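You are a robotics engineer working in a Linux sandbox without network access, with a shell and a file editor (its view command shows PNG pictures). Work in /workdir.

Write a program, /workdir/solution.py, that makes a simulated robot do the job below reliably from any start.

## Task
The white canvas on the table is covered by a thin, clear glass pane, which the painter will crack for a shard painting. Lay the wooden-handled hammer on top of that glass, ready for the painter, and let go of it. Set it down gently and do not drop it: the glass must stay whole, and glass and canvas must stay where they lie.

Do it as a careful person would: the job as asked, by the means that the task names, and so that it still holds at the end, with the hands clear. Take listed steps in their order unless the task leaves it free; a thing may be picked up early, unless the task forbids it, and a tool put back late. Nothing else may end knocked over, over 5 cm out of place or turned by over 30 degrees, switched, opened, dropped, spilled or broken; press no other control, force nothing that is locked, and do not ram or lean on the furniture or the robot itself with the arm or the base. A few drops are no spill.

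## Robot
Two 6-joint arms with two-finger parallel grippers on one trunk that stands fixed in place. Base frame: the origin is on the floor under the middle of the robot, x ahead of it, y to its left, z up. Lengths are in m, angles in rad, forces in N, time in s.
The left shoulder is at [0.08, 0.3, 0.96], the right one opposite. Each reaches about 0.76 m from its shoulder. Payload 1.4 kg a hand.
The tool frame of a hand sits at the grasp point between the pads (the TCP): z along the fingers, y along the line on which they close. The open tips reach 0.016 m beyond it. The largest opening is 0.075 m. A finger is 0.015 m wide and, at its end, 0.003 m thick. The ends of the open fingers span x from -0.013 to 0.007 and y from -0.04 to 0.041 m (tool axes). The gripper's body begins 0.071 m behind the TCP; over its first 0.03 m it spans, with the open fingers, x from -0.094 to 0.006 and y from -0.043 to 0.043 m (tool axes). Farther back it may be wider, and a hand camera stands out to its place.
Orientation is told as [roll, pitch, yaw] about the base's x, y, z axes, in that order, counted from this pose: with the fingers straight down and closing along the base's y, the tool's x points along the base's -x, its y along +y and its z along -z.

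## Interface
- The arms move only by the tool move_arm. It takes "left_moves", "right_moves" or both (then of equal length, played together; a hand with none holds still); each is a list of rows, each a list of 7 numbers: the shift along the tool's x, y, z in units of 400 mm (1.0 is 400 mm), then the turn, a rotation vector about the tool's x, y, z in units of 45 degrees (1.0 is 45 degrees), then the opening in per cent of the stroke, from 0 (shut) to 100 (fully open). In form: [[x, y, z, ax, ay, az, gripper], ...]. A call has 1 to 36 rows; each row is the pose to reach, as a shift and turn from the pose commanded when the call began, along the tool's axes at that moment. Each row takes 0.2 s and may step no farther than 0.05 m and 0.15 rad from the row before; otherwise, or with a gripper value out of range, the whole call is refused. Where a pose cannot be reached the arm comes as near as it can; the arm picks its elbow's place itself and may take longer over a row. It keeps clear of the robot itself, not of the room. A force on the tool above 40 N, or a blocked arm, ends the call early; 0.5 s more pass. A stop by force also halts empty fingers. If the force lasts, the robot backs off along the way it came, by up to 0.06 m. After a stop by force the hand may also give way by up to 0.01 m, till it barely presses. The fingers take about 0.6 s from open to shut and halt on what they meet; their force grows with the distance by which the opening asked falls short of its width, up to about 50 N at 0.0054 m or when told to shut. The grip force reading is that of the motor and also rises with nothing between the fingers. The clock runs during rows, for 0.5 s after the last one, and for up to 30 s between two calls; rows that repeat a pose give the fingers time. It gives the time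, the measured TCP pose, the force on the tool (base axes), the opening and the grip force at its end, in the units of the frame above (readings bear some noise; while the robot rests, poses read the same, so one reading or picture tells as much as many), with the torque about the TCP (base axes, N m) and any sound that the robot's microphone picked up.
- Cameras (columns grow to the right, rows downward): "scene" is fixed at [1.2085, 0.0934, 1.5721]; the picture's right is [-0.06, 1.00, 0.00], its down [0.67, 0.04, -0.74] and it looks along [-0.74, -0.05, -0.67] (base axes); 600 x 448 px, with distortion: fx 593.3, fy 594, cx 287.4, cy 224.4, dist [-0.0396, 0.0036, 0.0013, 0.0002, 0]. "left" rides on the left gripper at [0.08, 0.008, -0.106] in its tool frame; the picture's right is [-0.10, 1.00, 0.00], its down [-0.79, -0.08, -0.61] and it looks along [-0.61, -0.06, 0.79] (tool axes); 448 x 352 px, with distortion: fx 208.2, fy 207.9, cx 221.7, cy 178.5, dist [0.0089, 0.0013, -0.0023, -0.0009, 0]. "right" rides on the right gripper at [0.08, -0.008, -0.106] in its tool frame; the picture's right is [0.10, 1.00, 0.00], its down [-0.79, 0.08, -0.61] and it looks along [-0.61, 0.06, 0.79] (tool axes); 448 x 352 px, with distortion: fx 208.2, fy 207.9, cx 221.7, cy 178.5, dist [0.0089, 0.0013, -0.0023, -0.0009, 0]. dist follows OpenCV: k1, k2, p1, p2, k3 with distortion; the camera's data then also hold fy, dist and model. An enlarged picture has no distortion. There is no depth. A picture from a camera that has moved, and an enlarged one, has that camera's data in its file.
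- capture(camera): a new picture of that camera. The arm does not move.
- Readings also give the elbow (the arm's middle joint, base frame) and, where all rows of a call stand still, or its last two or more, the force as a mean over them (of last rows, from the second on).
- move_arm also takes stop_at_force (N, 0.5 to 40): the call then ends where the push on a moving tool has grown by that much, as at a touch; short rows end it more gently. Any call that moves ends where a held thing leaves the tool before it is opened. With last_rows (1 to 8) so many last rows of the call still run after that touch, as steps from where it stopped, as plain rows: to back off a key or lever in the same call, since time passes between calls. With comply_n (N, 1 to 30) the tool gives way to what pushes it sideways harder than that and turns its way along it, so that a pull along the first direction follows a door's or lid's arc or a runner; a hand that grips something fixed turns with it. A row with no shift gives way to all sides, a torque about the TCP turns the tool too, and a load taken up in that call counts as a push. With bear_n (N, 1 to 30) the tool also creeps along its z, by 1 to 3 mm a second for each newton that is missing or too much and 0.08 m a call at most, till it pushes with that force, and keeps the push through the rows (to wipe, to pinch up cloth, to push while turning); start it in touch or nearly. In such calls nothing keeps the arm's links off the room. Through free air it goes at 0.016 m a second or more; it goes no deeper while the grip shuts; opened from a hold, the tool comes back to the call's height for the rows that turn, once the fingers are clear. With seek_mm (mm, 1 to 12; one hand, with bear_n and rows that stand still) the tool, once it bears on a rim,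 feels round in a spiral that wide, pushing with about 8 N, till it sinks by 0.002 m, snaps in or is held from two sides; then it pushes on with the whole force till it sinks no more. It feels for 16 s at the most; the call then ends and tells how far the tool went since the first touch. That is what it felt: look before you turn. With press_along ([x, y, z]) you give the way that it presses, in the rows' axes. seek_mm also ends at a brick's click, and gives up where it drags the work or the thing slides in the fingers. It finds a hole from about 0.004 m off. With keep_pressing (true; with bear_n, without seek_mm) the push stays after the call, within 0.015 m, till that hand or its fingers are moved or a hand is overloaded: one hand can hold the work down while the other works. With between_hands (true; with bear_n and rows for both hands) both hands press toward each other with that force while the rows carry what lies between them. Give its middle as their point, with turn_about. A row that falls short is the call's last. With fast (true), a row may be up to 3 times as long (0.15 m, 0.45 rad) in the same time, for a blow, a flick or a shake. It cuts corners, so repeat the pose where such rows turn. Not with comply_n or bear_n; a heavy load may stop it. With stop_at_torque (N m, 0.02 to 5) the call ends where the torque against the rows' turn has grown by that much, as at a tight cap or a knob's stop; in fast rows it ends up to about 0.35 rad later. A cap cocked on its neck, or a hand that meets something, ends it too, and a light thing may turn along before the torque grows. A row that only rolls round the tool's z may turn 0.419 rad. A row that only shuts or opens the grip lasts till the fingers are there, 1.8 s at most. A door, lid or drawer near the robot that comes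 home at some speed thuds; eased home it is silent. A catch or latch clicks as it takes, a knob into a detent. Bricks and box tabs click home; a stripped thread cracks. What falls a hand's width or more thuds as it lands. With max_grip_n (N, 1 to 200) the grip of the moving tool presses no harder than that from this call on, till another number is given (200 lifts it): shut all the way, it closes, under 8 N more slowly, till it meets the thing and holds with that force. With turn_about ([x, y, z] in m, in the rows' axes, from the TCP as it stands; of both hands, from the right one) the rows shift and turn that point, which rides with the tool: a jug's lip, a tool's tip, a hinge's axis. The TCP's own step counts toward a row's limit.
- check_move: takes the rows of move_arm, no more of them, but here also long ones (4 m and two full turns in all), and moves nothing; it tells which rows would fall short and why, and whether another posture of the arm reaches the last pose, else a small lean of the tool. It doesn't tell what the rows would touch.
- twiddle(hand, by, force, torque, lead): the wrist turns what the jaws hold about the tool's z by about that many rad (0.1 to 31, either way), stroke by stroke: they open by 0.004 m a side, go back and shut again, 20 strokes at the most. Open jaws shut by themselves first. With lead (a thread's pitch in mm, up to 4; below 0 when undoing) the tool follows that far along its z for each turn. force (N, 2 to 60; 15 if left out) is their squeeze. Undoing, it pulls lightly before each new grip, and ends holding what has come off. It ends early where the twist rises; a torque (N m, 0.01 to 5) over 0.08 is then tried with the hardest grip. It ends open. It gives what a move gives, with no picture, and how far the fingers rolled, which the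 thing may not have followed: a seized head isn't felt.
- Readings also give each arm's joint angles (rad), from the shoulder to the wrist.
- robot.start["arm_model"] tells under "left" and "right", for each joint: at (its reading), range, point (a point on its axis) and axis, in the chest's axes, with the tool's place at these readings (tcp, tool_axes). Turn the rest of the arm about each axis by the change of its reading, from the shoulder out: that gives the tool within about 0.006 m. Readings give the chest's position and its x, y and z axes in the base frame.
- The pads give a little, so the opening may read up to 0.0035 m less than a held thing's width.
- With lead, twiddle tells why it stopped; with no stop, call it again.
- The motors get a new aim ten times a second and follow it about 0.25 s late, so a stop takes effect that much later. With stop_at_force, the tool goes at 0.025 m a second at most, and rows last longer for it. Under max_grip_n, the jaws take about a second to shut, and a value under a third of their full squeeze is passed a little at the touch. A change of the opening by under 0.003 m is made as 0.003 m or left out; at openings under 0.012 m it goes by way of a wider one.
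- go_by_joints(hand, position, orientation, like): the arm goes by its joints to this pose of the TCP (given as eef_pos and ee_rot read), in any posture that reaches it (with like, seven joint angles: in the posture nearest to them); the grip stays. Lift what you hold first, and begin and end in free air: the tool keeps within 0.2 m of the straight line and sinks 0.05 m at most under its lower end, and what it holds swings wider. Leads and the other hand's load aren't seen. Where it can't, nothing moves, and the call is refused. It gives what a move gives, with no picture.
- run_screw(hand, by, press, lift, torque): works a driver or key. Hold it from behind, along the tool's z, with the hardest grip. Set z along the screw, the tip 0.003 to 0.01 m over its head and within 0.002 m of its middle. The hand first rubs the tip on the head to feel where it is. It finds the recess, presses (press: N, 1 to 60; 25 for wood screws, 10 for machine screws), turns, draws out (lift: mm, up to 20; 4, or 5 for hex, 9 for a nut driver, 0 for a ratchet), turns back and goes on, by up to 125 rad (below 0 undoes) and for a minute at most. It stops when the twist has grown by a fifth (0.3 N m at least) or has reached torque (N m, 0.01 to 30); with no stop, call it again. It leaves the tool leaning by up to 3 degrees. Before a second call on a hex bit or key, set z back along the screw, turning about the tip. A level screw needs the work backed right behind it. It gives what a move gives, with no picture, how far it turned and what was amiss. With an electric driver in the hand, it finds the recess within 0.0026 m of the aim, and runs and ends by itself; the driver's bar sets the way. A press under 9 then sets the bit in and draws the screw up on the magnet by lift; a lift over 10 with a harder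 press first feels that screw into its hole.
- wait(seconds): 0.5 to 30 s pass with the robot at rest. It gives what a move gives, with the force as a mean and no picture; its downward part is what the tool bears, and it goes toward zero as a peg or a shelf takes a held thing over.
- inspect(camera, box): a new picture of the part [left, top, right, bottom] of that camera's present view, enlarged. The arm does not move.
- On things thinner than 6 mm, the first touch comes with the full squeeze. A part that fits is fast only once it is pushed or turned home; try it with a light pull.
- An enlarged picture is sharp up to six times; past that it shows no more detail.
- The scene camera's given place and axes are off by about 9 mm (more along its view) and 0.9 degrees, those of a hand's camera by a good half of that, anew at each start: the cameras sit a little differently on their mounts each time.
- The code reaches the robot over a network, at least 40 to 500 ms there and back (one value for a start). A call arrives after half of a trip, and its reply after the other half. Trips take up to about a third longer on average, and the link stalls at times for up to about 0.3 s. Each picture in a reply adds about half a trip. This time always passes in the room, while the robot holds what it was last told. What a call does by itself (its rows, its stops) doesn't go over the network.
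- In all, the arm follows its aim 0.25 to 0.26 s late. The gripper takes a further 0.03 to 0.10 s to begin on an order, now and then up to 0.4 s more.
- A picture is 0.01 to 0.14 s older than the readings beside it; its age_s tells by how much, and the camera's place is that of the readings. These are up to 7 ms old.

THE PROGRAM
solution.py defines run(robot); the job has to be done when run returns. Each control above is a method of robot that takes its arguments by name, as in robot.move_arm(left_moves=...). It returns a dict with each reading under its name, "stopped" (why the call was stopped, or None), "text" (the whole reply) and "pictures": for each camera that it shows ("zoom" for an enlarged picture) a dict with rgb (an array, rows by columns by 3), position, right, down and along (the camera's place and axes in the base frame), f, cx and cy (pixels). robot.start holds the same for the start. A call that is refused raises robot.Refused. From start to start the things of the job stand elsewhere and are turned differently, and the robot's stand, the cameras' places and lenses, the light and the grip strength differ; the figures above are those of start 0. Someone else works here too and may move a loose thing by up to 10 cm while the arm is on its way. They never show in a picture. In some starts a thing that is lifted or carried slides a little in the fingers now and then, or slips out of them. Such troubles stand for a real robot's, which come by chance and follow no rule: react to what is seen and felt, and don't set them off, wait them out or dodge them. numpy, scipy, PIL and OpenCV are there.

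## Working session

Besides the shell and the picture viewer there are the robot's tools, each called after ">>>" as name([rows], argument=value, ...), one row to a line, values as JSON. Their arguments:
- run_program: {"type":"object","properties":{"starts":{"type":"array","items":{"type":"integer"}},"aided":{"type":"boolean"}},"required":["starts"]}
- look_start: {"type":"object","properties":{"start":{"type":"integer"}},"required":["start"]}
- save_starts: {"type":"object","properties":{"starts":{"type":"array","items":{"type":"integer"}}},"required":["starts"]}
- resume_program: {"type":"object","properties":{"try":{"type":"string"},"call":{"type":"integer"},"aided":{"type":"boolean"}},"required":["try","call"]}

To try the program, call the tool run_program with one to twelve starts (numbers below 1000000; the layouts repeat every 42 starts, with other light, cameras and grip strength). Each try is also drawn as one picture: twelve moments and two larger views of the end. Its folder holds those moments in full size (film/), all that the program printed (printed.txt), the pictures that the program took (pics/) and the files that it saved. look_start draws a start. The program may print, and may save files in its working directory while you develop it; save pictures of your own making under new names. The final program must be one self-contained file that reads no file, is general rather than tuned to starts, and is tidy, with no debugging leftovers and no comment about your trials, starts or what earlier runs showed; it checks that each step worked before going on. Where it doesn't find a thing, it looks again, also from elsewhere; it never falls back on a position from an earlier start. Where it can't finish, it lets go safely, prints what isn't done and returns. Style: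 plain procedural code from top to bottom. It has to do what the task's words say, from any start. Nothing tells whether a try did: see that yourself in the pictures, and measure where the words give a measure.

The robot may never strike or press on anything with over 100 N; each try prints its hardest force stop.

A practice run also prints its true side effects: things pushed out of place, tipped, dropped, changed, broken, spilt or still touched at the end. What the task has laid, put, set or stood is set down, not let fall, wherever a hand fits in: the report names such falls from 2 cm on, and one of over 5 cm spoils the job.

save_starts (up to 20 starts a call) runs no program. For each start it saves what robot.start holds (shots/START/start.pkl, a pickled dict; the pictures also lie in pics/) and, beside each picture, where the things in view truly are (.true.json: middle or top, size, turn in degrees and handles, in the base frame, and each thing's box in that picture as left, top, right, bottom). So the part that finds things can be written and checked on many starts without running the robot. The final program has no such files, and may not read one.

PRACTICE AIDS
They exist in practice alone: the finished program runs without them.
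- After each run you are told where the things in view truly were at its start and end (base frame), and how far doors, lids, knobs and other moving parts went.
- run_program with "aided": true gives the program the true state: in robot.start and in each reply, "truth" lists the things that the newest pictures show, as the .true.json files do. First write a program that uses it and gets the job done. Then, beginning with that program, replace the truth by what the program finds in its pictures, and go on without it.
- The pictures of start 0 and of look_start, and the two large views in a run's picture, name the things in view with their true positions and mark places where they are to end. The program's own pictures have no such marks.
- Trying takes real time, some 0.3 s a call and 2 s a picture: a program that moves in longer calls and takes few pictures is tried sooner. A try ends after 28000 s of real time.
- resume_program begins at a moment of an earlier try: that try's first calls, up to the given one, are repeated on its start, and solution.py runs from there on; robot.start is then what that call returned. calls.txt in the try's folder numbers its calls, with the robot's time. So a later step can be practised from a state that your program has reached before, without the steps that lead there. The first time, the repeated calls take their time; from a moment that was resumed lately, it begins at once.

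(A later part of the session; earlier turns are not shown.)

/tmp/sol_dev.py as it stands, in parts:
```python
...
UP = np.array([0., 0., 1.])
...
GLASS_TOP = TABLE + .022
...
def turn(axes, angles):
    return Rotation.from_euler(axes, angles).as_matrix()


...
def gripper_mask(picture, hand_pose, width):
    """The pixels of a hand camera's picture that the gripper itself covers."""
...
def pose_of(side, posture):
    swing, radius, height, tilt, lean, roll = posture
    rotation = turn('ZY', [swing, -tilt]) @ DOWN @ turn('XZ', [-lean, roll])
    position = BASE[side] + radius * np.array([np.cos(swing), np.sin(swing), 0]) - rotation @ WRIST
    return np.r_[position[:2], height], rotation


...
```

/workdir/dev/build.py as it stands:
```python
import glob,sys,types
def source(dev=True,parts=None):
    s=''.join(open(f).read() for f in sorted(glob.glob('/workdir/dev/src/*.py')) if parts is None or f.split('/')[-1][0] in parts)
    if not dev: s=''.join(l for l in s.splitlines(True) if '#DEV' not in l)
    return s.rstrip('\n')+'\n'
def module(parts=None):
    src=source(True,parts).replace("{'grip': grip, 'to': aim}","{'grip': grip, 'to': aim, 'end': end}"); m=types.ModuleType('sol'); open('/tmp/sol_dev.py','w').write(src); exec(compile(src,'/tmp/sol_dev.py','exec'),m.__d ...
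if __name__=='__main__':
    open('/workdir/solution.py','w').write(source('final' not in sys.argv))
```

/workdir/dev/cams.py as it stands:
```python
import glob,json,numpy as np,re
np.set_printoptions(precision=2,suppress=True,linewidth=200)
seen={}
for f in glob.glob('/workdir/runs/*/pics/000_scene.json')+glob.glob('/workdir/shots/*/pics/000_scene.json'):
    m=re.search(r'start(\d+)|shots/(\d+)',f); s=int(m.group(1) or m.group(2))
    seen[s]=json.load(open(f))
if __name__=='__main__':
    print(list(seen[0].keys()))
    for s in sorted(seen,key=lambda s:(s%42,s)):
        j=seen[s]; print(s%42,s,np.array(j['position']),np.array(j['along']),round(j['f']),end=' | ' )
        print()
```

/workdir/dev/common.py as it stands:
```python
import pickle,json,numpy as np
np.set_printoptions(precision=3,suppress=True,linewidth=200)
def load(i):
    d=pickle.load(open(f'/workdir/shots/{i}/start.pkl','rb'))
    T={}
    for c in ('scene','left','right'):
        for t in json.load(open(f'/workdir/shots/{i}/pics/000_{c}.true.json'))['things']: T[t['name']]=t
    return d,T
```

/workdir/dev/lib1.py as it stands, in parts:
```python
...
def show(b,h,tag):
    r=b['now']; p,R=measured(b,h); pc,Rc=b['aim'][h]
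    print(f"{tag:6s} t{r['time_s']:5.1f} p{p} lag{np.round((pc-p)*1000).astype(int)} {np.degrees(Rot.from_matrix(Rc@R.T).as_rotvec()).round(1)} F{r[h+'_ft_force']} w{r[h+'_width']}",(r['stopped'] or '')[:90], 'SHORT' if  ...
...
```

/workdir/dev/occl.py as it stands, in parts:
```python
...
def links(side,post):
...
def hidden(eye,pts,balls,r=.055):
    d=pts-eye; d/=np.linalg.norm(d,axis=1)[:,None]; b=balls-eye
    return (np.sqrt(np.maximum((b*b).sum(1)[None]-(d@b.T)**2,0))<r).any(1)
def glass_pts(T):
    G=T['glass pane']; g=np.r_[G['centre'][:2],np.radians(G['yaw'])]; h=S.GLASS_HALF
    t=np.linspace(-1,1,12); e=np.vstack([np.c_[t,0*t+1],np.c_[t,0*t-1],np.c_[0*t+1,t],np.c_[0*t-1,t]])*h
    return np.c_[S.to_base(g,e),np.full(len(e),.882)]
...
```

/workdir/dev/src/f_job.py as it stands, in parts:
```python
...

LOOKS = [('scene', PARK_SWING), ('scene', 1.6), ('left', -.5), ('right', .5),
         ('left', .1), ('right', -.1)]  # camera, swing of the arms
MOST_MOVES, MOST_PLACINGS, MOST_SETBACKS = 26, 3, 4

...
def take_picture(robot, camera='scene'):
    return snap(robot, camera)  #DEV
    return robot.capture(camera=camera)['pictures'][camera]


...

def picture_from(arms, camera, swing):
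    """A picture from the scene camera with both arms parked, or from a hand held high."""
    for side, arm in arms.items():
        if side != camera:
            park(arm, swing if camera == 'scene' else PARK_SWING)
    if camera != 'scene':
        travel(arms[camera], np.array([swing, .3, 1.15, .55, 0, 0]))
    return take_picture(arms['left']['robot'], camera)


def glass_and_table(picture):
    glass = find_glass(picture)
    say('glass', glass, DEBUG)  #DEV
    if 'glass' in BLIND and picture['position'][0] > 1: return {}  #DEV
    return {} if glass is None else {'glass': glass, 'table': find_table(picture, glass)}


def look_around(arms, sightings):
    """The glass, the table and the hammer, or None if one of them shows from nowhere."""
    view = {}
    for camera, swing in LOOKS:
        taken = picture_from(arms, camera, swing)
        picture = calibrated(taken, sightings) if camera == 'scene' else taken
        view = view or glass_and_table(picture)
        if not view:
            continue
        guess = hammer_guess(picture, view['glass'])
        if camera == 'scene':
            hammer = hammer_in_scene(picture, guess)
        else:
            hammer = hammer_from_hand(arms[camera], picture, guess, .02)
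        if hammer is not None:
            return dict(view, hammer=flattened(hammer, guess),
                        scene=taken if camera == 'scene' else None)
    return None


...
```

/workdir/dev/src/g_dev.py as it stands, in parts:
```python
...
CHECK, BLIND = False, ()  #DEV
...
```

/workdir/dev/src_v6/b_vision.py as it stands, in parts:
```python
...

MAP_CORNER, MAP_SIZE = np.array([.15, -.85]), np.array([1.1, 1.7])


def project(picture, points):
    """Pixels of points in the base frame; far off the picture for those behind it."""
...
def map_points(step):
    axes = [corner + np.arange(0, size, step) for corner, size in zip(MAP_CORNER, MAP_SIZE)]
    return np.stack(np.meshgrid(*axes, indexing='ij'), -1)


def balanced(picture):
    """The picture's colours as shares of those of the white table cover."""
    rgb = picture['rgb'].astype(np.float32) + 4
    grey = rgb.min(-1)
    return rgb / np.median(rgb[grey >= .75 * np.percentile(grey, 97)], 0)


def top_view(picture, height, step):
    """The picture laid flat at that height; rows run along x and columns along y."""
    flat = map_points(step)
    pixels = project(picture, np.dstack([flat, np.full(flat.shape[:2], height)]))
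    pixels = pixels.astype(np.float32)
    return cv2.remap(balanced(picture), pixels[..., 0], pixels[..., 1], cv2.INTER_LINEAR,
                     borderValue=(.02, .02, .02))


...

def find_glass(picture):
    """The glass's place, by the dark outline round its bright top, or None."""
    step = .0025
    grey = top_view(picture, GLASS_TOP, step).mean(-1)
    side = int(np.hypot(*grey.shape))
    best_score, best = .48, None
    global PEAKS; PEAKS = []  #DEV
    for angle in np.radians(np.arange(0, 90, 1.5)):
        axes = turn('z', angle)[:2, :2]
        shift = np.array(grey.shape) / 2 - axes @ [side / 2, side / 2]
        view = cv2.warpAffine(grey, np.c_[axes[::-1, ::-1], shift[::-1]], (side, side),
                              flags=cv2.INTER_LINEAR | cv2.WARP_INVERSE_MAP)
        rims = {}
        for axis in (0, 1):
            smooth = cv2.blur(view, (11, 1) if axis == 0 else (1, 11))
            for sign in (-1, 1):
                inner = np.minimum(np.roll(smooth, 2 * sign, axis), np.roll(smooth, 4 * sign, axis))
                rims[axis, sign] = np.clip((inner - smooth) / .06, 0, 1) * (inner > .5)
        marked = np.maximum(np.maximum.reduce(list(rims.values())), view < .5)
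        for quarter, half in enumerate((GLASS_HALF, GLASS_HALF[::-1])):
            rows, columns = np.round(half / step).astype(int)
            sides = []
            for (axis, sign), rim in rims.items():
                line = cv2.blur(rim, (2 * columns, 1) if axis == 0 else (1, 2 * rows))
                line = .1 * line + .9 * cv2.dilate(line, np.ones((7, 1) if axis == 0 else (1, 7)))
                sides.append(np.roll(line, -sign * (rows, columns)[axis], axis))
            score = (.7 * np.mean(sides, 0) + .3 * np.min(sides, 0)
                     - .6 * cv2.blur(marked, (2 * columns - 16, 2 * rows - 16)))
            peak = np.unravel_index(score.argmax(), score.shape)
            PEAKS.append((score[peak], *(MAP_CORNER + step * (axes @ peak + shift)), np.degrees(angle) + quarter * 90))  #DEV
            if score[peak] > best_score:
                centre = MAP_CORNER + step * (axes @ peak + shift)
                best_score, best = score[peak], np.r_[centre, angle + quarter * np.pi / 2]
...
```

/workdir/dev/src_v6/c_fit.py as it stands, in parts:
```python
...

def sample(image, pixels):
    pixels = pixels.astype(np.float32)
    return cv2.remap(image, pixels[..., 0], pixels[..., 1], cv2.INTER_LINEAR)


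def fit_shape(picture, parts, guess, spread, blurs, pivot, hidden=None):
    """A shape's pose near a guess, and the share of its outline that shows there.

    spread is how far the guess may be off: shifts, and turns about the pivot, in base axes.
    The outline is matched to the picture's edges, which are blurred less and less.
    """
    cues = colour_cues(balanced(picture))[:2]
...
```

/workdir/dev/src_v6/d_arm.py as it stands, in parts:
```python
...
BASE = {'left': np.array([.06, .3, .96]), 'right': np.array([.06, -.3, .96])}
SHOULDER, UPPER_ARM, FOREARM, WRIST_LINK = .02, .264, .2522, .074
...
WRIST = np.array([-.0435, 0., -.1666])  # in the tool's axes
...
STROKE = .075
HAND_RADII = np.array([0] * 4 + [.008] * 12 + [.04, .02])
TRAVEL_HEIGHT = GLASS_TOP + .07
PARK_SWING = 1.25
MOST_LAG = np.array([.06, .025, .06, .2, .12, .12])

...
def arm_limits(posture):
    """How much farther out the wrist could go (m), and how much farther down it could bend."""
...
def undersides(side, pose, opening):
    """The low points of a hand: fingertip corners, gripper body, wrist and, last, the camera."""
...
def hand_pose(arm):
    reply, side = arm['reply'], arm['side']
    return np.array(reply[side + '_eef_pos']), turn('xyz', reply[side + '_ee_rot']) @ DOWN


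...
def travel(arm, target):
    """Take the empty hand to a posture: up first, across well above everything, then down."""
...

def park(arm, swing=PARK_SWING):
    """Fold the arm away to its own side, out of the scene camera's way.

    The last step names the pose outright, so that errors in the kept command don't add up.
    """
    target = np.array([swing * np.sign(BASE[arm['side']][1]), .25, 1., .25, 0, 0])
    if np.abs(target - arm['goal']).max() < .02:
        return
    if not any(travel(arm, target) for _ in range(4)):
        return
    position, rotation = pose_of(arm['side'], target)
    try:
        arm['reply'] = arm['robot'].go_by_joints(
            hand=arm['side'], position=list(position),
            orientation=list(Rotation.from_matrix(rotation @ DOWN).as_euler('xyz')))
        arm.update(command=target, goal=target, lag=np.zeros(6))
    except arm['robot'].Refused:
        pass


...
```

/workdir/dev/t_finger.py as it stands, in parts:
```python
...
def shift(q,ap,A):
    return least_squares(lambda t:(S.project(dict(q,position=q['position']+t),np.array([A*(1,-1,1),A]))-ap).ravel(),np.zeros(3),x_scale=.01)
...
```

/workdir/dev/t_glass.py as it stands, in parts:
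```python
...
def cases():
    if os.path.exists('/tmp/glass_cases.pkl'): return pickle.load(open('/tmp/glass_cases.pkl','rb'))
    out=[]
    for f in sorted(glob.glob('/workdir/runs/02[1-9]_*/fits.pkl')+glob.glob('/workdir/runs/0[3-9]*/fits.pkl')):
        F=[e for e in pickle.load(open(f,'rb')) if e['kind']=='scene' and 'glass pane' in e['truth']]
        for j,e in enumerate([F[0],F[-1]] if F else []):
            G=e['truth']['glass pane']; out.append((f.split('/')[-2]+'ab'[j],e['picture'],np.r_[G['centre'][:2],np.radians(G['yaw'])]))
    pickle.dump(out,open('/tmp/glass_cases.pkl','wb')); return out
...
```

```bash
cd /workdir; cp -r dev/src dev/src_v7; python3 - <<'E'
import re
p='dev/src/b_vision.py'; s=open(p).read()
s=s.replace('''def top_view(picture, height, step):
    """The picture laid flat at that height; rows run along x and columns along y."""
    flat = map_points(step)
    pixels = project(picture, np.dstack([flat, np.full(flat.shape[:2], height)]))
    pixels = pixels.astype(np.float32)
    return cv2.remap(balanced(picture), pixels[..., 0], pixels[..., 1], cv2.INTER_LINEAR,
                     borderValue=(.02, .02, .02))
''','''def sample(image, pixels):
    pixels = pixels.astype(np.float32)
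    return cv2.remap(image, pixels[..., 0], pixels[..., 1], cv2.INTER_LINEAR)


def top_view(picture, height, step, image=None):
    """The picture, or an image of its size, laid flat at that height: rows along x, columns y."""
    flat = map_points(step)
    pixels = project(picture, np.dstack([flat, np.full(flat.shape[:2], height)]))
    return sample(balanced(picture) if image is None else image, pixels)
''')
s=s.replace('''def find_glass(picture):
    """The glass's place, by the dark outline round its bright top, or None."""
    step = .0025
    grey = top_view(picture, GLASS_TOP, step).mean(-1)
    side = int(np.hypot(*grey.shape))
''','''def find_glass(picture, hidden):
    """The glass's place, by the dark outline round its bright top, or None.

    What the robot hides, or what lies off the picture, counts neither for nor against a place.
    """
    step = .0025
    grey = top_view(picture, GLASS_TOP, step).mean(-1)
    in_sight = cv2.erode(top_view(picture, GLASS_TOP, step, np.float32(~hidden)), np.ones((5, 5)))
    side = int(np.hypot(*grey.shape))
''')
s=s.replace('''        view = cv2.warpAffine(grey, np.c_[axes[::-1, ::-1], shift[::-1]], (side, side),
                              flags=cv2.INTER_LINEAR | cv2.WARP_INVERSE_MAP)
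''','''        view, known = (cv2.warpAffine(image, np.c_[axes[::-1, ::-1], shift[::-1]], (side, side),
                                      flags=cv2.INTER_LINEAR | cv2.WARP_INVERSE_MAP)
                       for image in (grey, in_sight))
''')
s=s.replace('''                rims[axis, sign] = np.clip((inner - smooth) / .06, 0, 1) * (inner > .5)
        marked = np.maximum(np.maximum.reduce(list(rims.values())), view < .5)
''','''                rims[axis, sign] = np.clip((inner - smooth) / .06, 0, 1) * (inner > .5) * known
        marked = np.maximum(np.maximum.reduce(list(rims.values())), known * (view < .5))
''')
s=s.replace('''                line = cv2.blur(rim, (2 * columns, 1) if axis == 0 else (1, 2 * rows))
''','''                line = cv2.blur(rim + CREDIT * (1 - known),
                                (2 * columns, 1) if axis == 0 else (1, 2 * rows))
''')
s=s.replace('''MAP_CORNER, MAP_SIZE = np.array([.15, -.85]), np.array([1.1, 1.7])
''','''MAP_CORNER, MAP_SIZE = np.array([.15, -.85]), np.array([1.1, 1.7])
CREDIT = .3
''')
open(p,'w').write(s)
p='dev/src/c_fit.py'; s=open(p).read()
s=s.replace('''def sample(image, pixels):
    pixels = pixels.astype(np.float32)
    return cv2.remap(image, pixels[..., 0], pixels[..., 1], cv2.INTER_LINEAR)


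''','')
s=s.rstrip('\n')+'''


def arms_mask(picture, chains):
    """The pixels of the scene camera's picture that arms with these joints may cover."""
    mask = np.zeros(picture['rgb'].shape[:2], np.uint8)
    for joints in chains:
        for point in np.vstack([np.linspace(a, b, 9) for a, b in zip(joints, joints[1:])]):
            depth = (point - picture['position']) @ picture['along']
            if depth > .2:
                cv2.circle(mask, project(picture, point).astype(int).tolist(),
                           int(.055 * picture['f'] / depth), 1, -1)
    return mask > 0


'''
open(p,'w').write(s)
E
tail -c 300 dev/src/b_vision.py | cat -A | tail -5; head -3 dev/src/c_fit.py; tail -c 120 dev/src_v7/c_fit.py | cat -A; head -3 dev/src/d_arm.py; nproc
cat > dev/t_glass2.py <<'E'
"""glass finder on start pictures (arms in the way): python3 dev/t_glass2.py CREDIT"""
import sys,pickle,glob,os,json; sys.path.insert(0,'/workdir/dev')
import build,cv2,numpy as np
from common import load
from multiprocessing import Pool
np.set_printoptions(precision=3,suppress=True,linewidth=200)
cv2.setNumThreads(1)
S=build.module('abcde')
LAY={i:load(i)[1] for i in range(42)}
def chain(r,side):
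    pos,R=np.array(r[side+'_eef_pos']),S.turn('xyz',r[side+'_ee_rot'])@S.DOWN
    return [S.BASE[side]-.1*S.UP,np.array(r[side+'_elbow']),pos+R@[-.0435,0,-.24],pos+R@[-.03,0,-.02],pos+R@[.06,0,-.1]]
def judge(g,true):
    P=np.array(S.PEAKS); d=np.hypot(P[:,1]-true[0],P[:,2]-true[1]); a=np.abs((P[:,3]-np.degrees(true[2])+90)%180-90)
    ok=(d<.04)&(a<6); bad=(d>.06)|(a>12)
    return P[ok,0].max() if ok.any() else 0,P[bad,0].max()
def one(a):
    s,credit=a; S.CREDIT=credit
    d=pickle.load(open(f'/workdir/shots/{s}/start.pkl','rb')); p=d['pictures']['scene']; G=LAY[s%42]['glass pane']
    h=S.arms_mask(p,[chain(d,k) for k in S.BASE])
    g=S.find_glass(p,h); return (s,)+judge(g,np.r_[G['centre'][:2],np.radians(G['yaw'])])
if __name__=='__main__':
    ss=sorted(int(x) for x in os.listdir('/workdir/shots'))
    for credit in map(float,sys.argv[1:]):
        R=np.array(Pool(int(os.cpu_count())).map(one,[(s,credit) for s in ss]))
        print('credit',credit,'true pct',np.percentile(R[:,1],[0,2,10,50]),'false pct',np.percentile(R[:,2],[50,90,98,100]))
        print([ (int(r[0]),round(r[1],2),round(r[2],2)) for r in R if r[1]<.5 or r[1]-r[2]<.1])
E
```

```text
            best_score, best = score[peak], np.r_[MAP_CORNER + step * np.array(peak), heading]$
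    global DEBUG; DEBUG = best_score  #DEV$
    return best$
$
$
def hammer_parts():
    """The corners of the hammer's convex pieces, each with the cue that marks it."""
    around = np.radians(np.arange(15, 360, 30))
2.fillConvexPoly(mask, cv2.convexHull(pixels.astype(np.int32)), 1)$
    return cv2.dilate(mask, np.ones((15, 15))) > 0$
$
$
# ---------------------------------------------------------------- moving an arm

# A posture is (swing about the base, wrist's radius, TCP's height, tilt, lean, roll).
2
```

```bash
cd /workdir; python3 - <<'E'
import sys; sys.path.insert(0,'dev')
import t_glass2 as T,pickle,cv2,numpy as np,time
ims=[]
for s in (48,1008,1083,12,1125,1050):
    d=pickle.load(open(f'shots/{s}/start.pkl','rb')); p=d['pictures']['scene']
    h=T.S.arms_mask(p,[T.chain(d,k) for k in T.S.BASE]); im=p['rgb'].copy(); im[h,0]=im[h,0]//2+120; ims.append(im)
    t=time.time(); print(T.one((s,.3)),round(time.time()-t,1))
cv2.imwrite('pics/show.png',np.vstack([np.hstack(ims[:3]),np.hstack(ims[3:])])[...,::-1])
E
```

```text
(48, 0, np.float64(0.41123852133750916)) 2.4
(1008, np.float64(0.7156800031661987), np.float64(0.4050545394420624)) 2.5
(1083, np.float64(0.6864099502563477), np.float64(0.4387189447879791)) 2.6
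(12, np.float64(0.9475409984588623), np.float64(0.35165172815322876)) 2.6
(1125, np.float64(0.6765390038490295), np.float64(0.4191969037055969)) 2.4
(1050, np.float64(0.8040683269500732), np.float64(0.4593089520931244)) 2.6
```

View /workdir/pics/show.png

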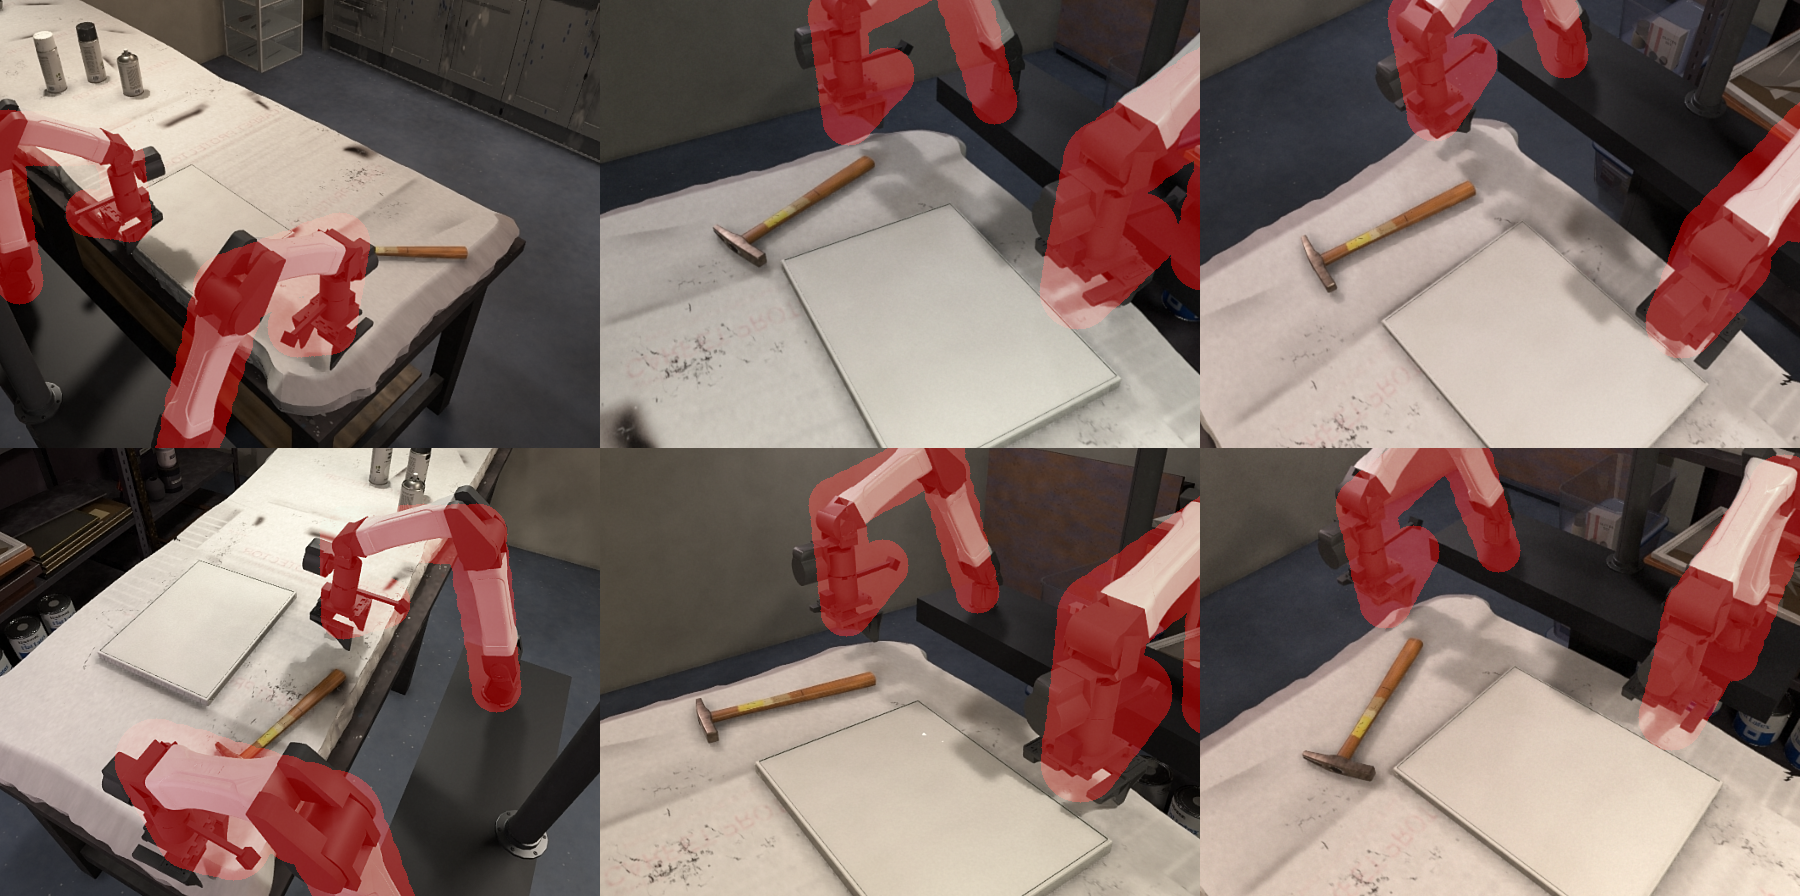

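```bash
cd /workdir; sed -i "s/int(.055 \* picture\['f'\] \/ depth)/int(.07 * picture['f'] \/ depth)/" dev/src/c_fit.py
cat > dev/t_glass3.py <<'E'
"""glass finder on parked pictures from runs: python3 dev/t_glass3.py filter CREDIT.."""
import sys,pickle,glob,os,json; sys.path.insert(0,'/workdir/dev')
import t_glass2 as T,occl,cv2,numpy as np
from multiprocessing import Pool
S=T.S
def pic(f):
    j=json.load(open(f[:-4]+'.json')); p={k:(np.array(v) if isinstance(v,list) else v) for k,v in j.items()}; p['rgb']=cv2.imread(f)[...,::-1].copy(); return p
def chains(sw):
    out=[]
    for side in S.BASE:
        post=[sw*np.sign(S.BASE[side][1]),.25,1.,.25,0,0]; L=occl.links(side,post); pos,R=S.pose_of(side,post)
        out.append([S.BASE[side]-.1*S.UP,L[8],pos+R@[-.0435,0,-.24],pos+R@[-.03,0,-.02]])
    return out
def one(a):
    f,sw,credit=a; S.CREDIT=credit; s=int(f.split('start')[1].split('/')[0]); G=T.LAY[s%42]['glass pane']; p=pic(f)
    S.find_glass(p,S.arms_mask(p,chains(sw))); return T.judge(None,np.r_[G['centre'][:2],np.radians(G['yaw'])])
if __name__=='__main__':
    fs={}
    for d in sorted(glob.glob('/workdir/runs/02[1-9]_*')+glob.glob('/workdir/runs/0[3-9]*')):
        P=sorted(glob.glob(d+'/pics/*_scene.png'))
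        if len(P)>2: fs[d.split('start')[1]]=[P[1],P[-1]]
    items=[(f,1.25) for v in fs.values() for f in v]+[('/workdir/runs/035_start335/pics/018_scene.png',1.6)]
    if sys.argv[1]=='half': items=[it for i,it in enumerate(items) if (i//2+i)%2==0 or '335' in it[0]]
    print(len(items))
    for credit in map(float,sys.argv[2:]):
        R=np.array(Pool(2).map(one,[it+(credit,) for it in items]))
        print('credit',credit,'true pct',np.percentile(R[:,0],[0,2,10,50]),'false pct',np.percentile(R[:,1],[50,90,98,100]))
        print([(it[0][14:-10].replace('_start',':').replace('/pics',''),float(round(r[0],2)),float(round(r[1],2))) for it,r in zip(items,R) if r[0]<.66 or r[0]-r[1]<.2])
E
timeout 570 python3 dev/t_glass3.py half 0 .25 .35
```

```text
94
credit 0.0 true pct [0.   0.   0.64 0.78] false pct [0.32 0.38 0.44 0.45]
[('021:5/013', 0.0, 0.26), ('022:21/087', 0.65, 0.3), ('022:24/121', 0.64, 0.31), ('022:30/083', 0.64, 0.32), ('026:7/316', 0.0, 0.45), ('026:40/006', 0.55, 0.27), ('031:49/268', 0.0, 0.32), ('031:64/009', 0.38, 0.3), ('031:86/227', 0.65, 0.27), ('029:141/079', 0.43, 0.3), ('033:318/129', 0.65, 0.24), ('035:335/011', 0.29, 0.37), ('035:335/144', 0.29, 0.37), ('035:335/018', 0.37, 0.37)]
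credit 0.25 true pct [0.   0.   0.64 0.78] false pct [0.35 0.41 0.45 0.45]
[('021:5/013', 0.0, 0.36), ('022:21/087', 0.65, 0.32), ('022:24/121', 0.64, 0.31), ('022:30/083', 0.64, 0.35), ('026:7/316', 0.0, 0.45), ('026:40/006', 0.55, 0.32), ('031:49/268', 0.0, 0.39), ('031:64/009', 0.38, 0.3), ('031:86/227', 0.65, 0.43), ('029:141/079', 0.43, 0.35), ('033:318/129', 0.65, 0.4), ('035:335/011', 0.46, 0.37), ('035:335/144', 0.46, 0.42), ('035:335/018', 0.51, 0.41)]
credit 0.35 true pct [0.   0.   0.64 0.79] false pct [0.39 0.44 0.47 0.51]
[('021:5/013', 0.0, 0.43), ('022:21/087', 0.65, 0.36), ('022:24/121', 0.64, 0.36), ('022:30/083', 0.64, 0.43), ('026:7/316', 0.0, 0.45), ('026:40/006', 0.55, 0.39), ('031:49/268', 0.0, 0.42), ('031:64/009', 0.38, 0.35), ('031:86/227', 0.65, 0.48), ('029:141/079', 0.43, 0.41), ('033:318/129', 0.65, 0.46), ('035:335/011', 0.53, 0.43), ('035:335/144', 0.53, 0.47), ('035:335/018', 0.56, 0.44)]
```

```bash
cd /workdir; python3 - <<'E'
import cv2,numpy as np
L=['021_start5/pics/013','026_start7/pics/316','031_start49/pics/268','031_start64/pics/009','029_start141/pics/079','026_start40/pics/006']
ims=[cv2.imread('runs/'+n+'_scene.png') for n in L]
cv2.imwrite('pics/show.png',np.vstack([np.hstack(ims[:3]),np.hstack(ims[3:])]))
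E
grep glass runs/031_start49/log.txt runs/031_start64/log.txt runs/026_start7/log.txt | cut -c1-100
```

```text
runs/031_start49/log.txt:  12.2 glass [0.524 0.021 1.571] 0.9
runs/031_start49/log.txt:  30.1 glass [ 0.516 -0.001  1.571] 0.894
runs/031_start49/log.txt:  93.1 glass [ 0.516 -0.001  1.571] 0.893
runs/031_start49/log.txt: 107.1 glass [0.514 0.001 1.571] 0.905
runs/031_start49/log.txt: 159.8 glass [0.514 0.001 1.571] 0.905
runs/031_start49/log.txt: 174.5 glass [0.509 0.004 1.571] 0.9
runs/031_start49/log.txt: 218.7 glass [0.509 0.004 1.571] 0.896
runs/031_start49/log.txt: 231.8 glass [0.509 0.004 1.571] 0.909
runs/031_start49/log.txt: 278.3 glass [0.509 0.004 1.571] 0.909
runs/031_start49/log.txt: 289.3 glass [0.506 0.004 1.571] 0.915
runs/031_start49/log.txt: 344.6 glass [0.506 0.004 1.571] 0.678
runs/031_start64/log.txt:  11.3 glass [0.494 0.179 1.571] 0.759
runs/031_start64/log.txt:  29.5 glass [0.491 0.154 1.571] 0.792
runs/031_start64/log.txt:  94.0 glass [0.491 0.154 1.571] 0.789
runs/031_start64/log.txt: 121.3 glass [0.486 0.151 1.571] 0.79
runs/031_start64/log.txt: 175.5 glass [0.486 0.151 1.571] 0.787
runs/031_start64/log.txt: 187.6 glass [0.485 0.149 1.545] 0.789
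runs/031_start64/log.txt: 246.8 glass [0.486 0.151 1.571] 0.658
runs/026_start7/log.txt:  14.2 glass [ 0.524 -0.011  1.597] 1.334
runs/026_start7/log.txt:  32.7 glass [ 0.499 -0.009  1.571] 1.358
runs/026_start7/log.txt:  85.6 glass [ 0.499 -0.009  1.571] 1.35
runs/026_start7/log.txt: 100.2 glass [ 0.501 -0.014  1.571] 1.346
runs/026_start7/log.txt: 156.7 glass [ 0.499 -0.012  1.597] 1.482
runs/026_start7/log.txt: 169.8 glass [ 0.499 -0.012  1.597] 1.486
runs/026_start7/log.txt: 213.3 glass [ 0.499 -0.009  1.571] 1.475
runs/026_start7/log.txt: 228.2 glass [ 0.496 -0.009  1.571] 1.489
runs/026_start7/log.txt: 289.8 glass [ 0.496 -0.009  1.571] 1.454
runs/026_start7/log.txt: 302.6 glass [ 0.494 -0.009  1.571] 1.474
runs/026_start7/log.txt: 354.9 glass [ 0.494 -0.011  1.571] 1.27
runs/026_start7/log.txt: 365.5 glass [ 0.491 -0.009  1.571] 1.288
runs/026_start7/log.txt: 439.4 glass [ 0.491 -0.009  1.571] 1.4
```

View /workdir/pics/show.png

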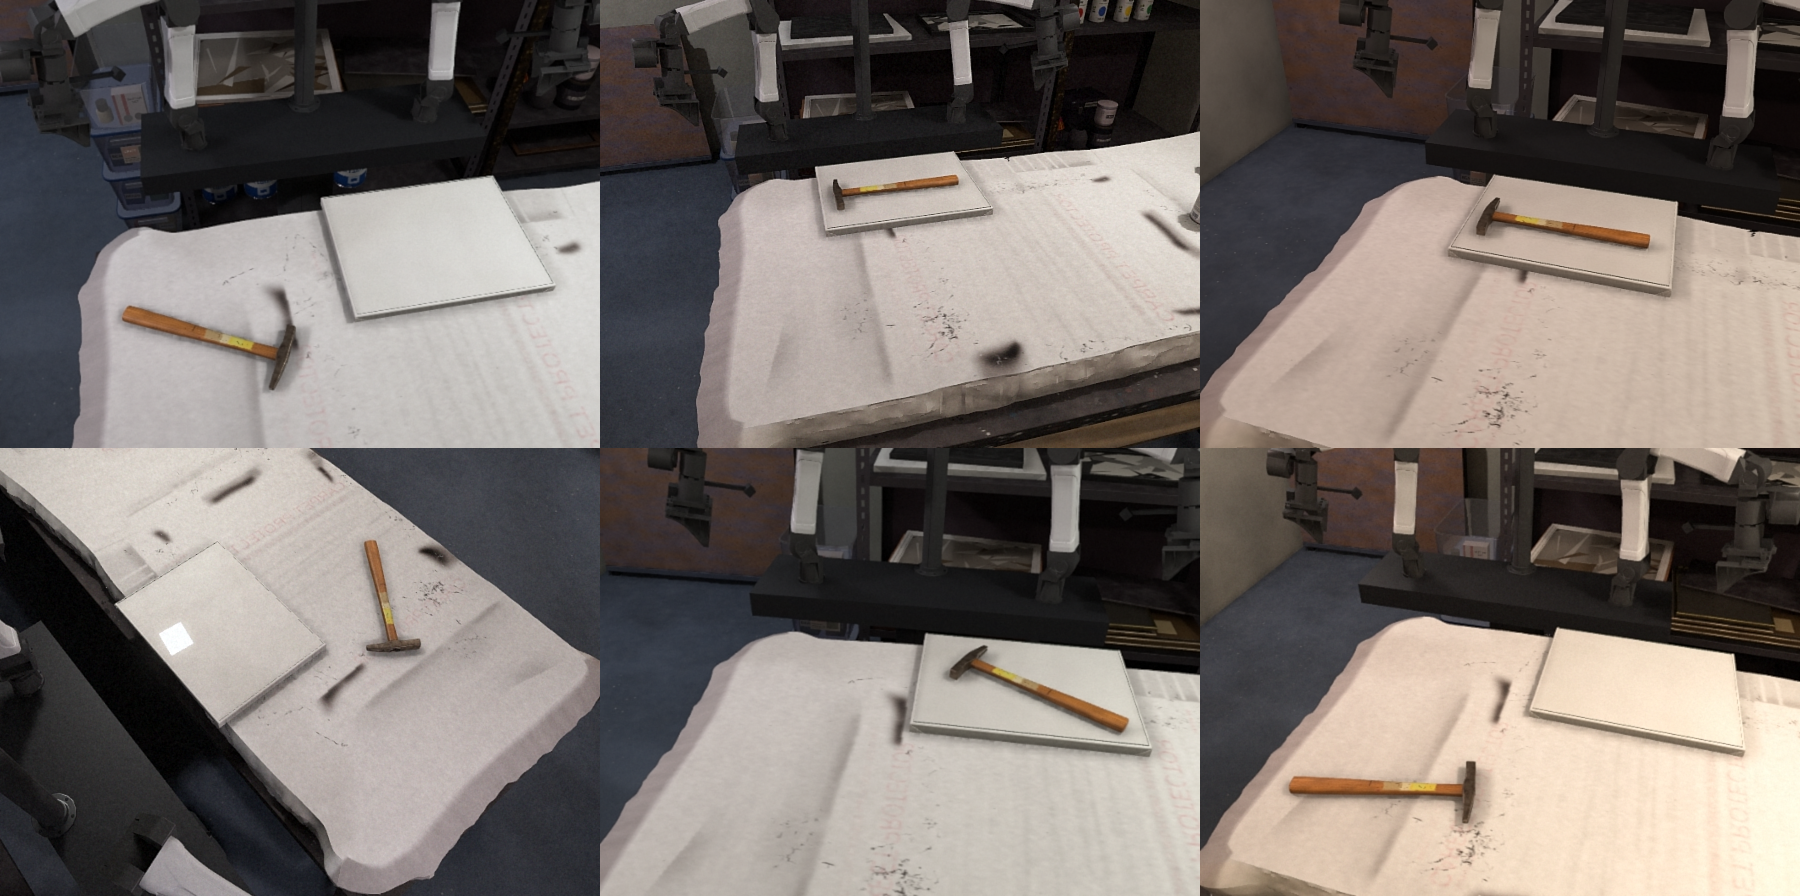

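```bash
cd /workdir; python3 - <<'E'
import sys; sys.path.insert(0,'dev')
import t_glass3 as T3,t_glass2 as T,glob,numpy as np,json
S=T.S
MOUNT={'left':([.08,.008,-.106],[[-.10,1,0],[-.79,-.08,-.61],[-.61,-.06,.79]]),'right':([.08,-.008,-.106],[[.10,1,0],[-.79,.08,-.61],[-.61,.06,.79]])}
for st in (335,331,332,334):
  G=T.LAY[st%42]['glass pane']; print(st,G['centre'])
  for f in sorted(glob.glob(f'runs/035_start{st}/pics/*_left.png')+glob.glob(f'runs/035_start{st}/pics/*_right.png'))[2:]:
    p=T3.pic(f); side=f.split('_')[-1][:-4]
    if p['position'][2]<1.2 or int(f.split('/')[-1][:3])>60: continue
    R=np.array([p['right'],p['down'],p['along']]).T@np.linalg.inv(np.array(MOUNT[side][1]).T); pos=p['position']-R@MOUNT[side][0]
    out=[]
    for c in (.25,.35):
        S.CREDIT=c; S.find_glass(p,S.gripper_mask(p,(pos,R),.075)); P=np.array(S.PEAKS); b=P[P[:,0].argmax()]
        out.append((b.round(3),np.round(T.judge(None,np.r_[G['centre'][:2],np.radians(G['yaw'])]),2)))
    print(' ',f[-14:],*out[0],*out[1])
E
```

```text
335 [0.42, -0.002, 0.881]
  /031_right.png [ 0.48  0.42  0.03 87.  ] [0.48 0.4 ] [ 0.54  0.42  0.03 87.  ] [0.54 0.45]
331 [0.513, 0.23, 0.881]
332 [0.52, 0.318, 0.881]
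334 [0.42, 0.365, 0.881]
```

```bash
cd /workdir; python3 - <<'E'
import sys; sys.path.insert(0,'dev')
import t_glass3 as T3,t_glass2 as T,glob,numpy as np,json
S=T.S
MOUNT={'left':([.08,.008,-.106],[[-.10,1,0],[-.79,-.08,-.61],[-.61,-.06,.79]]),'right':([.08,-.008,-.106],[[.10,1,0],[-.79,.08,-.61],[-.61,.06,.79]])}
for st in (335,331,332,334):
  G=T.LAY[st%42]['glass pane']; print(st,G['centre'])
  for f in sorted(glob.glob(f'runs/035_start{st}/pics/*_left.png')+glob.glob(f'runs/035_start{st}/pics/*_right.png'))[2:]:
    p=T3.pic(f); side=f.split('_')[-1][:-4]
    if p['position'][2]<1.14 or int(f.split('/')[-1][:3])>60: continue
    R=np.array([p['right'],p['down'],p['along']]).T@np.linalg.inv(np.array(MOUNT[side][1]).T); pos=p['position']-R@MOUNT[side][0]
    out=[]
    for c in (.25,.35):
        S.CREDIT=c; S.find_glass(p,S.gripper_mask(p,(pos,R),.075)); P=np.array(S.PEAKS); b=P[P[:,0].argmax()]
        out.append((b.round(3),np.round(T.judge(None,np.r_[G['centre'][:2],np.radians(G['yaw'])]),2)))
    print(' ',f[-14:],p['position'],*out[0],*out[1])
E
```

```text
335 [0.42, -0.002, 0.881]
  s/025_left.png [0.26 0.2  1.2 ] [ 0.5   0.41 -0.   85.5 ] [0.5  0.41] [ 0.56  0.41 -0.   85.5 ] [0.56 0.46]
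  /031_right.png [ 0.26 -0.2   1.2 ] [ 0.48  0.42  0.03 87.  ] [0.48 0.4 ] [ 0.54  0.42  0.03 87.  ] [0.54 0.45]
  s/037_left.png [0.28 0.33 1.2 ] [  0.35   0.34   0.06 175.5 ] [0.34 0.35] [  0.44   0.34   0.06 175.5 ] [0.43 0.44]
  /043_right.png [ 0.28 -0.33  1.2 ] [ 0.42  0.53 -0.46  4.5 ] [0.37 0.42] [ 0.48  0.53 -0.46  4.5 ] [0.45 0.48]
  s/060_left.png [0.26 0.2  1.2 ] [ 0.5   0.41 -0.   85.5 ] [0.5 0.4] [ 0.56  0.41 -0.   85.5 ] [0.56 0.46]
331 [0.513, 0.23, 0.881]
  s/021_left.png [0.26 0.2  1.2 ] [ 0.44  0.49  0.23 94.5 ] [0.44 0.43] [ 0.51  0.49  0.23 94.5 ] [0.51 0.49]
  s/057_left.png [0.26 0.2  1.2 ] [ 0.45  0.49  0.23 94.5 ] [0.44 0.43] [ 0.51  0.49  0.23 94.5 ] [0.51 0.49]
332 [0.52, 0.318, 0.881]
  s/021_left.png [0.26 0.2  1.2 ] [ 0.44  0.76  0.25 94.5 ] [0.   0.44] [ 0.5   0.76  0.25 94.5 ] [0.  0.5]
  s/050_left.png [0.26 0.2  1.2 ] [ 0.42  0.76  0.25 94.5 ] [0.   0.42] [ 0.48  0.76  0.25 94.5 ] [0.   0.48]
334 [0.42, 0.365, 0.881]
  s/018_left.png [0.26 0.2  1.2 ] [  0.35   1.01  -0.7  136.5 ] [0.35 0.35] [  0.44   1.01  -0.7  136.5 ] [0.43 0.44]
```

```bash
cd /workdir; python3 - <<'E'
def sub(p,*pairs):
    s=open(p).read()
    for a,b in pairs:
        assert s.count(a)==1,(p,a,s.count(a))
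        s=s.replace(a,b)
    open(p,'w').write(s)
sub('dev/src/b_vision.py',('CREDIT = .3\n',''),('rim + CREDIT * (1 - known)','rim + .25 * (1 - known)'),
 ('def find_glass(picture, hidden):','def find_glass(picture):'),
 ('''    in_sight = cv2.erode(top_view(picture, GLASS_TOP, step, np.float32(~hidden)), np.ones((5, 5)))
''','''    in_sight = top_view(picture, GLASS_TOP, step, np.float32(~picture['hidden']))
    in_sight = cv2.erode(in_sight, np.ones((5, 5)))
'''),
 ('''    What the robot hides, or what lies off the picture, counts neither for nor against a place.
''','''    Outline that the robot hides, or that lies off the picture, counts for a little.
'''))
sub('dev/src/d_arm.py',('PARK_SWING = 1.25\n','''
# Postures of the left arm; the right one mirrors them.
FOLDED, STRETCHED = np.array([1.25, .25, 1., .25, 0, 0]), np.array([1.3, .45, 1.03, .6, 0, 0])
LOOK_ACROSS, LOOK_AHEAD = np.array([-.5, .3, 1.15, .55, 0, 0]), np.array([.1, .3, 1.15, .55, 0, 0])
'''),
('''LOOK_ACROSS, LOOK_AHEAD = np.array([-.5, .3, 1.15, .55, 0, 0]), np.array([.1, .3, 1.15, .55, 0, 0])
MOST_LAG = np.array([.06, .025, .06, .2, .12, .12])
''','''LOOK_ACROSS, LOOK_AHEAD = np.array([-.5, .3, 1.15, .55, 0, 0]), np.array([.1, .3, 1.15, .55, 0, 0])
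'''),
('TRAVEL_HEIGHT = GLASS_TOP + .07\n','TRAVEL_HEIGHT = GLASS_TOP + .07\nMOST_LAG = np.array([.06, .025, .06, .2, .12, .12])\n'),
('''def park(arm, swing=PARK_SWING):
    """Fold the arm away to its own side, out of the scene camera's way.
''','''def mirrored(arm, posture):
    return posture * (np.sign(BASE[arm['side']][1]), 1, 1, 1, 1, 1)


def park(arm, posture=FOLDED):
    """Take the arm away to its own side, out of the scene camera's way.
'''),
("target = np.array([swing * np.sign(BASE[arm['side']][1]), .25, 1., .25, 0, 0])","target = mirrored(arm, posture)"))
s=open('dev/src/c_fit.py').read(); s=s[:s.index('def arms_mask')]; open('dev/src/c_fit.py','w').write(s)
sub('dev/src/f_job.py',
('''LOOKS = [('scene', PARK_SWING), ('scene', 1.6), ('left', -.5), ('right', .5),
         ('left', .1), ('right', -.1)]  # camera, swing of the arms
''','''LOOKS = [('scene', FOLDED), ('scene', STRETCHED), ('left', LOOK_ACROSS), ('right', LOOK_ACROSS),
         ('left', LOOK_AHEAD), ('right', LOOK_AHEAD)]
'''),
('''def picture_from(arms, camera, swing):
    """A picture from the scene camera with both arms parked, or from a hand held high."""
    for side, arm in arms.items():
        if side != camera:
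            park(arm, swing if camera == 'scene' else PARK_SWING)
    if camera != 'scene':
        travel(arms[camera], np.array([swing, .3, 1.15, .55, 0, 0]))
    return take_picture(arms['left']['robot'], camera)
''','''def arms_mask(picture, arms):
    """The pixels of the scene camera's picture that the arms may cover."""
    mask = np.zeros(picture['rgb'].shape[:2], np.uint8)
    for side, arm in arms.items():
        position, rotation = hand_pose(arm)
        joints = [BASE[side] - .1 * UP, arm['reply'][side + '_elbow'],
                  position + rotation @ (WRIST - WRIST_LINK * UP), position]
        for point in np.vstack([np.linspace(a, b, 9) for a, b in zip(joints, joints[1:])]):
            depth = (point - picture['position']) @ picture['along']
            if depth > .2:
                cv2.circle(mask, project(picture, point).astype(int).tolist(),
                           int(.07 * picture['f'] / depth), 1, -1)
    return mask > 0


def picture_from(arms, camera, posture):
    """A picture from the scene camera with both arms parked, or from a hand held high."""
    if camera == 'scene':
        for arm in arms.values():
            park(arm, posture)
        picture = take_picture(arms['left']['robot'])
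        return dict(picture, hidden=arms_mask(picture, arms))
    arm = arms[camera]
    park(arms['left' if camera == 'right' else 'right'])
    travel(arm, mirrored(arm, posture))
    picture = take_picture(arm['robot'], camera)
    return dict(picture, hidden=gripper_mask(picture, hand_pose(arm), STROKE))
'''),
('''    for camera, swing in LOOKS:
        taken = picture_from(arms, camera, swing)''','''    for camera, posture in LOOKS:
        taken = picture_from(arms, camera, posture)'''),
("if 'glass' in BLIND and picture['position'][0] > 1: return {}","if 'glass' in BLIND and picture['position'][2] > 1.35: return {}"))
E
python3 dev/build.py; python3 - <<'E'
import sys; sys.path.insert(0,'/workdir/dev')
import build; S=build.module('abcde')
print(S.arm_limits(S.STRETCHED),S.arm_limits(S.FOLDED),S.pose_of('left',S.STRETCHED)[0],S.undersides('left',S.pose_of('left',S.STRETCHED),.075).min(0),S.undersides('left',S.pose_of('left',S.STRETCHED),.075).max(0))
from common import load
import json,glob
s=set()
for f in glob.glob('/workdir/shots/*/pics/*.true.json'):
    for t in json.load(open(f))['things']:
        if t['name'] not in('tack hammer','glass pane','white canvas'): s.add((t['name'],*[round(x,2) for x in t['centre']],t['foot_top_z'][1]))
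print(sorted([x for x in s if abs(x[2])<1.1 and x[1]<.6]))
from cams import seen
print([(k,k%42,[round(x,2) for x in seen[k]['position']]) for k in sorted(seen) if seen[k]['position'][0]<.08])
E
```

```text
(np.float64(0.03485136367852637), np.float64(0.4992751097800181)) (np.float64(0.21764094839086187), np.float64(0.35597772943619255)) [0.19593417 0.7896488  1.03      ] [0.11831944 0.67049709 1.01284213] [0.26775332 0.84493689 1.15760995]
[]
[(11, 11, [0.0, 0.9, 1.93]), (32, 32, [0.01, -0.52, 1.73]), (48, 6, [-0.15, -0.76, 1.84]), (62, 20, [0.01, -0.58, 2.01]), (76, 34, [-0.02, -0.72, 1.78]), (136, 10, [0.07, 0.88, 1.95]), (301, 7, [-0.01, -0.69, 1.95]), (332, 38, [0.03, 0.66, 2.03]), (335, 41, [-0.43, -0.73, 1.8]), (1019, 11, [0.05, 1.3, 2.17]), (1061, 11, [0.06, 1.38, 2.1]), (1063, 13, [-0.0, -0.59, 1.99]), (1078, 28, [0.07, -1.13, 2.17]), (1085, 35, [-0.02, -0.98, 2.15]), (1100, 8, [0.0, -0.46, 1.74]), (1105, 13, [0.07, 0.71, 2.02]), (1113, 21, [0.02, -0.6, 2.06]), (1118, 26, [-0.0, 0.74, 2.09])]
```

```bash
cd /workdir; python3 - <<'E'
import sys; sys.path.insert(0,'/workdir/dev')
import occl as O,numpy as np
S=O.S; rng=np.random.default_rng(0)
cams=[]
while len(cams)<600:
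    L=rng.integers(42); T=O.LAY[L]; c=(np.array(T['glass pane']['centre'])+T['tack hammer']['centre'])/2
    az=rng.uniform(120,165)*rng.choice([-1,1]); el=rng.uniform(33,50); d=rng.uniform(1.2,1.7)
    cams.append((T,c+d*np.array([np.cos(np.radians(el))*np.cos(np.radians(az)),np.cos(np.radians(el))*np.sin(np.radians(az)),np.sin(np.radians(el))])))
def hid(post):
    balls=np.vstack([O.links(side,np.array(post)*(np.sign(S.BASE[side][1]),1,1,1,1,1)) for side in S.BASE])
    return np.array([O.hidden(e,O.glass_pts(T),balls,.06).mean() for T,e in cams]),O.hidden(np.array([-.43,-.73,1.8]),O.glass_pts(O.LAY[41]),balls,.06).mean()
f,_=hid(S.FOLDED); print('folded >.35:',(f>.35).mean(),_)
for post in ([1.3,.45,1.03,.6,0,0],[1.45,.45,1.08,.8,0,0],[1.45,.47,1.08,.9,0,0],[1.55,.48,1.07,.9,0,0],[1.45,.5,1.08,1.1,0,0],[1.6,.45,1.03,.6,0,0]):
    h,x=hid(post); u=S.undersides('left',S.pose_of('left',post),.075)
    print(post,np.round(S.arm_limits(np.array(post)),2),u.min(0),u.max(0),'elbow',O.links('left',post)[8],'both>.35',(np.minimum(f,h)>.35).mean().round(3),round(x,2))
E
```

```text
folded >.35: 0.13833333333333334 0.4375
[1.3, 0.45, 1.03, 0.6, 0, 0] [0.03 0.5 ] [0.12 0.67 1.01] [0.27 0.84 1.16] elbow [0.1  0.46 1.18] both>.35 0.037 0.0
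[1.45, 0.45, 1.08, 0.8, 0, 0] [0.03 0.6 ] [0.05 0.71 1.06] [0.19 0.86 1.21] elbow [0.08 0.46 1.18] both>.35 0.032 0.0
[1.45, 0.47, 1.08, 0.9, 0, 0] [0.02 0.73] [0.06 0.74 1.06] [0.19 0.89 1.21] elbow [0.08 0.48 1.17] both>.35 0.028 0.0
[1.55, 0.48, 1.07, 0.9, 0, 0] [0.02 0.74] [0.01 0.75 1.05] [0.14 0.9  1.2 ] elbow [0.06 0.49 1.17] both>.35 0.02 0.0
[1.45, 0.5, 1.08, 1.1, 0, 0] [0.03 1.03] [0.06 0.8  1.04] [0.2  0.95 1.2 ] elbow [0.08 0.49 1.16] both>.35 0.02 0.0
[1.6, 0.45, 1.03, 0.6, 0, 0] [0.03 0.5 ] [-0.02  0.68  1.01] [0.11 0.85 1.16] elbow [0.06 0.47 1.18] both>.35 0.022 0.0
```

```bash
cd /workdir; sed -i 's/np.array(\[1.3, .45, 1.03, .6, 0, 0\])/np.array([1.5, .46, 1.08, .85, 0, 0])/' dev/src/d_arm.py; python3 dev/build.py; grep -n "STRETCHED =" solution.py
```

```text
317:FOLDED, STRETCHED = np.array([1.25, .25, 1., .25, 0, 0]), np.array([1.5, .46, 1.08, .85, 0, 0])
```

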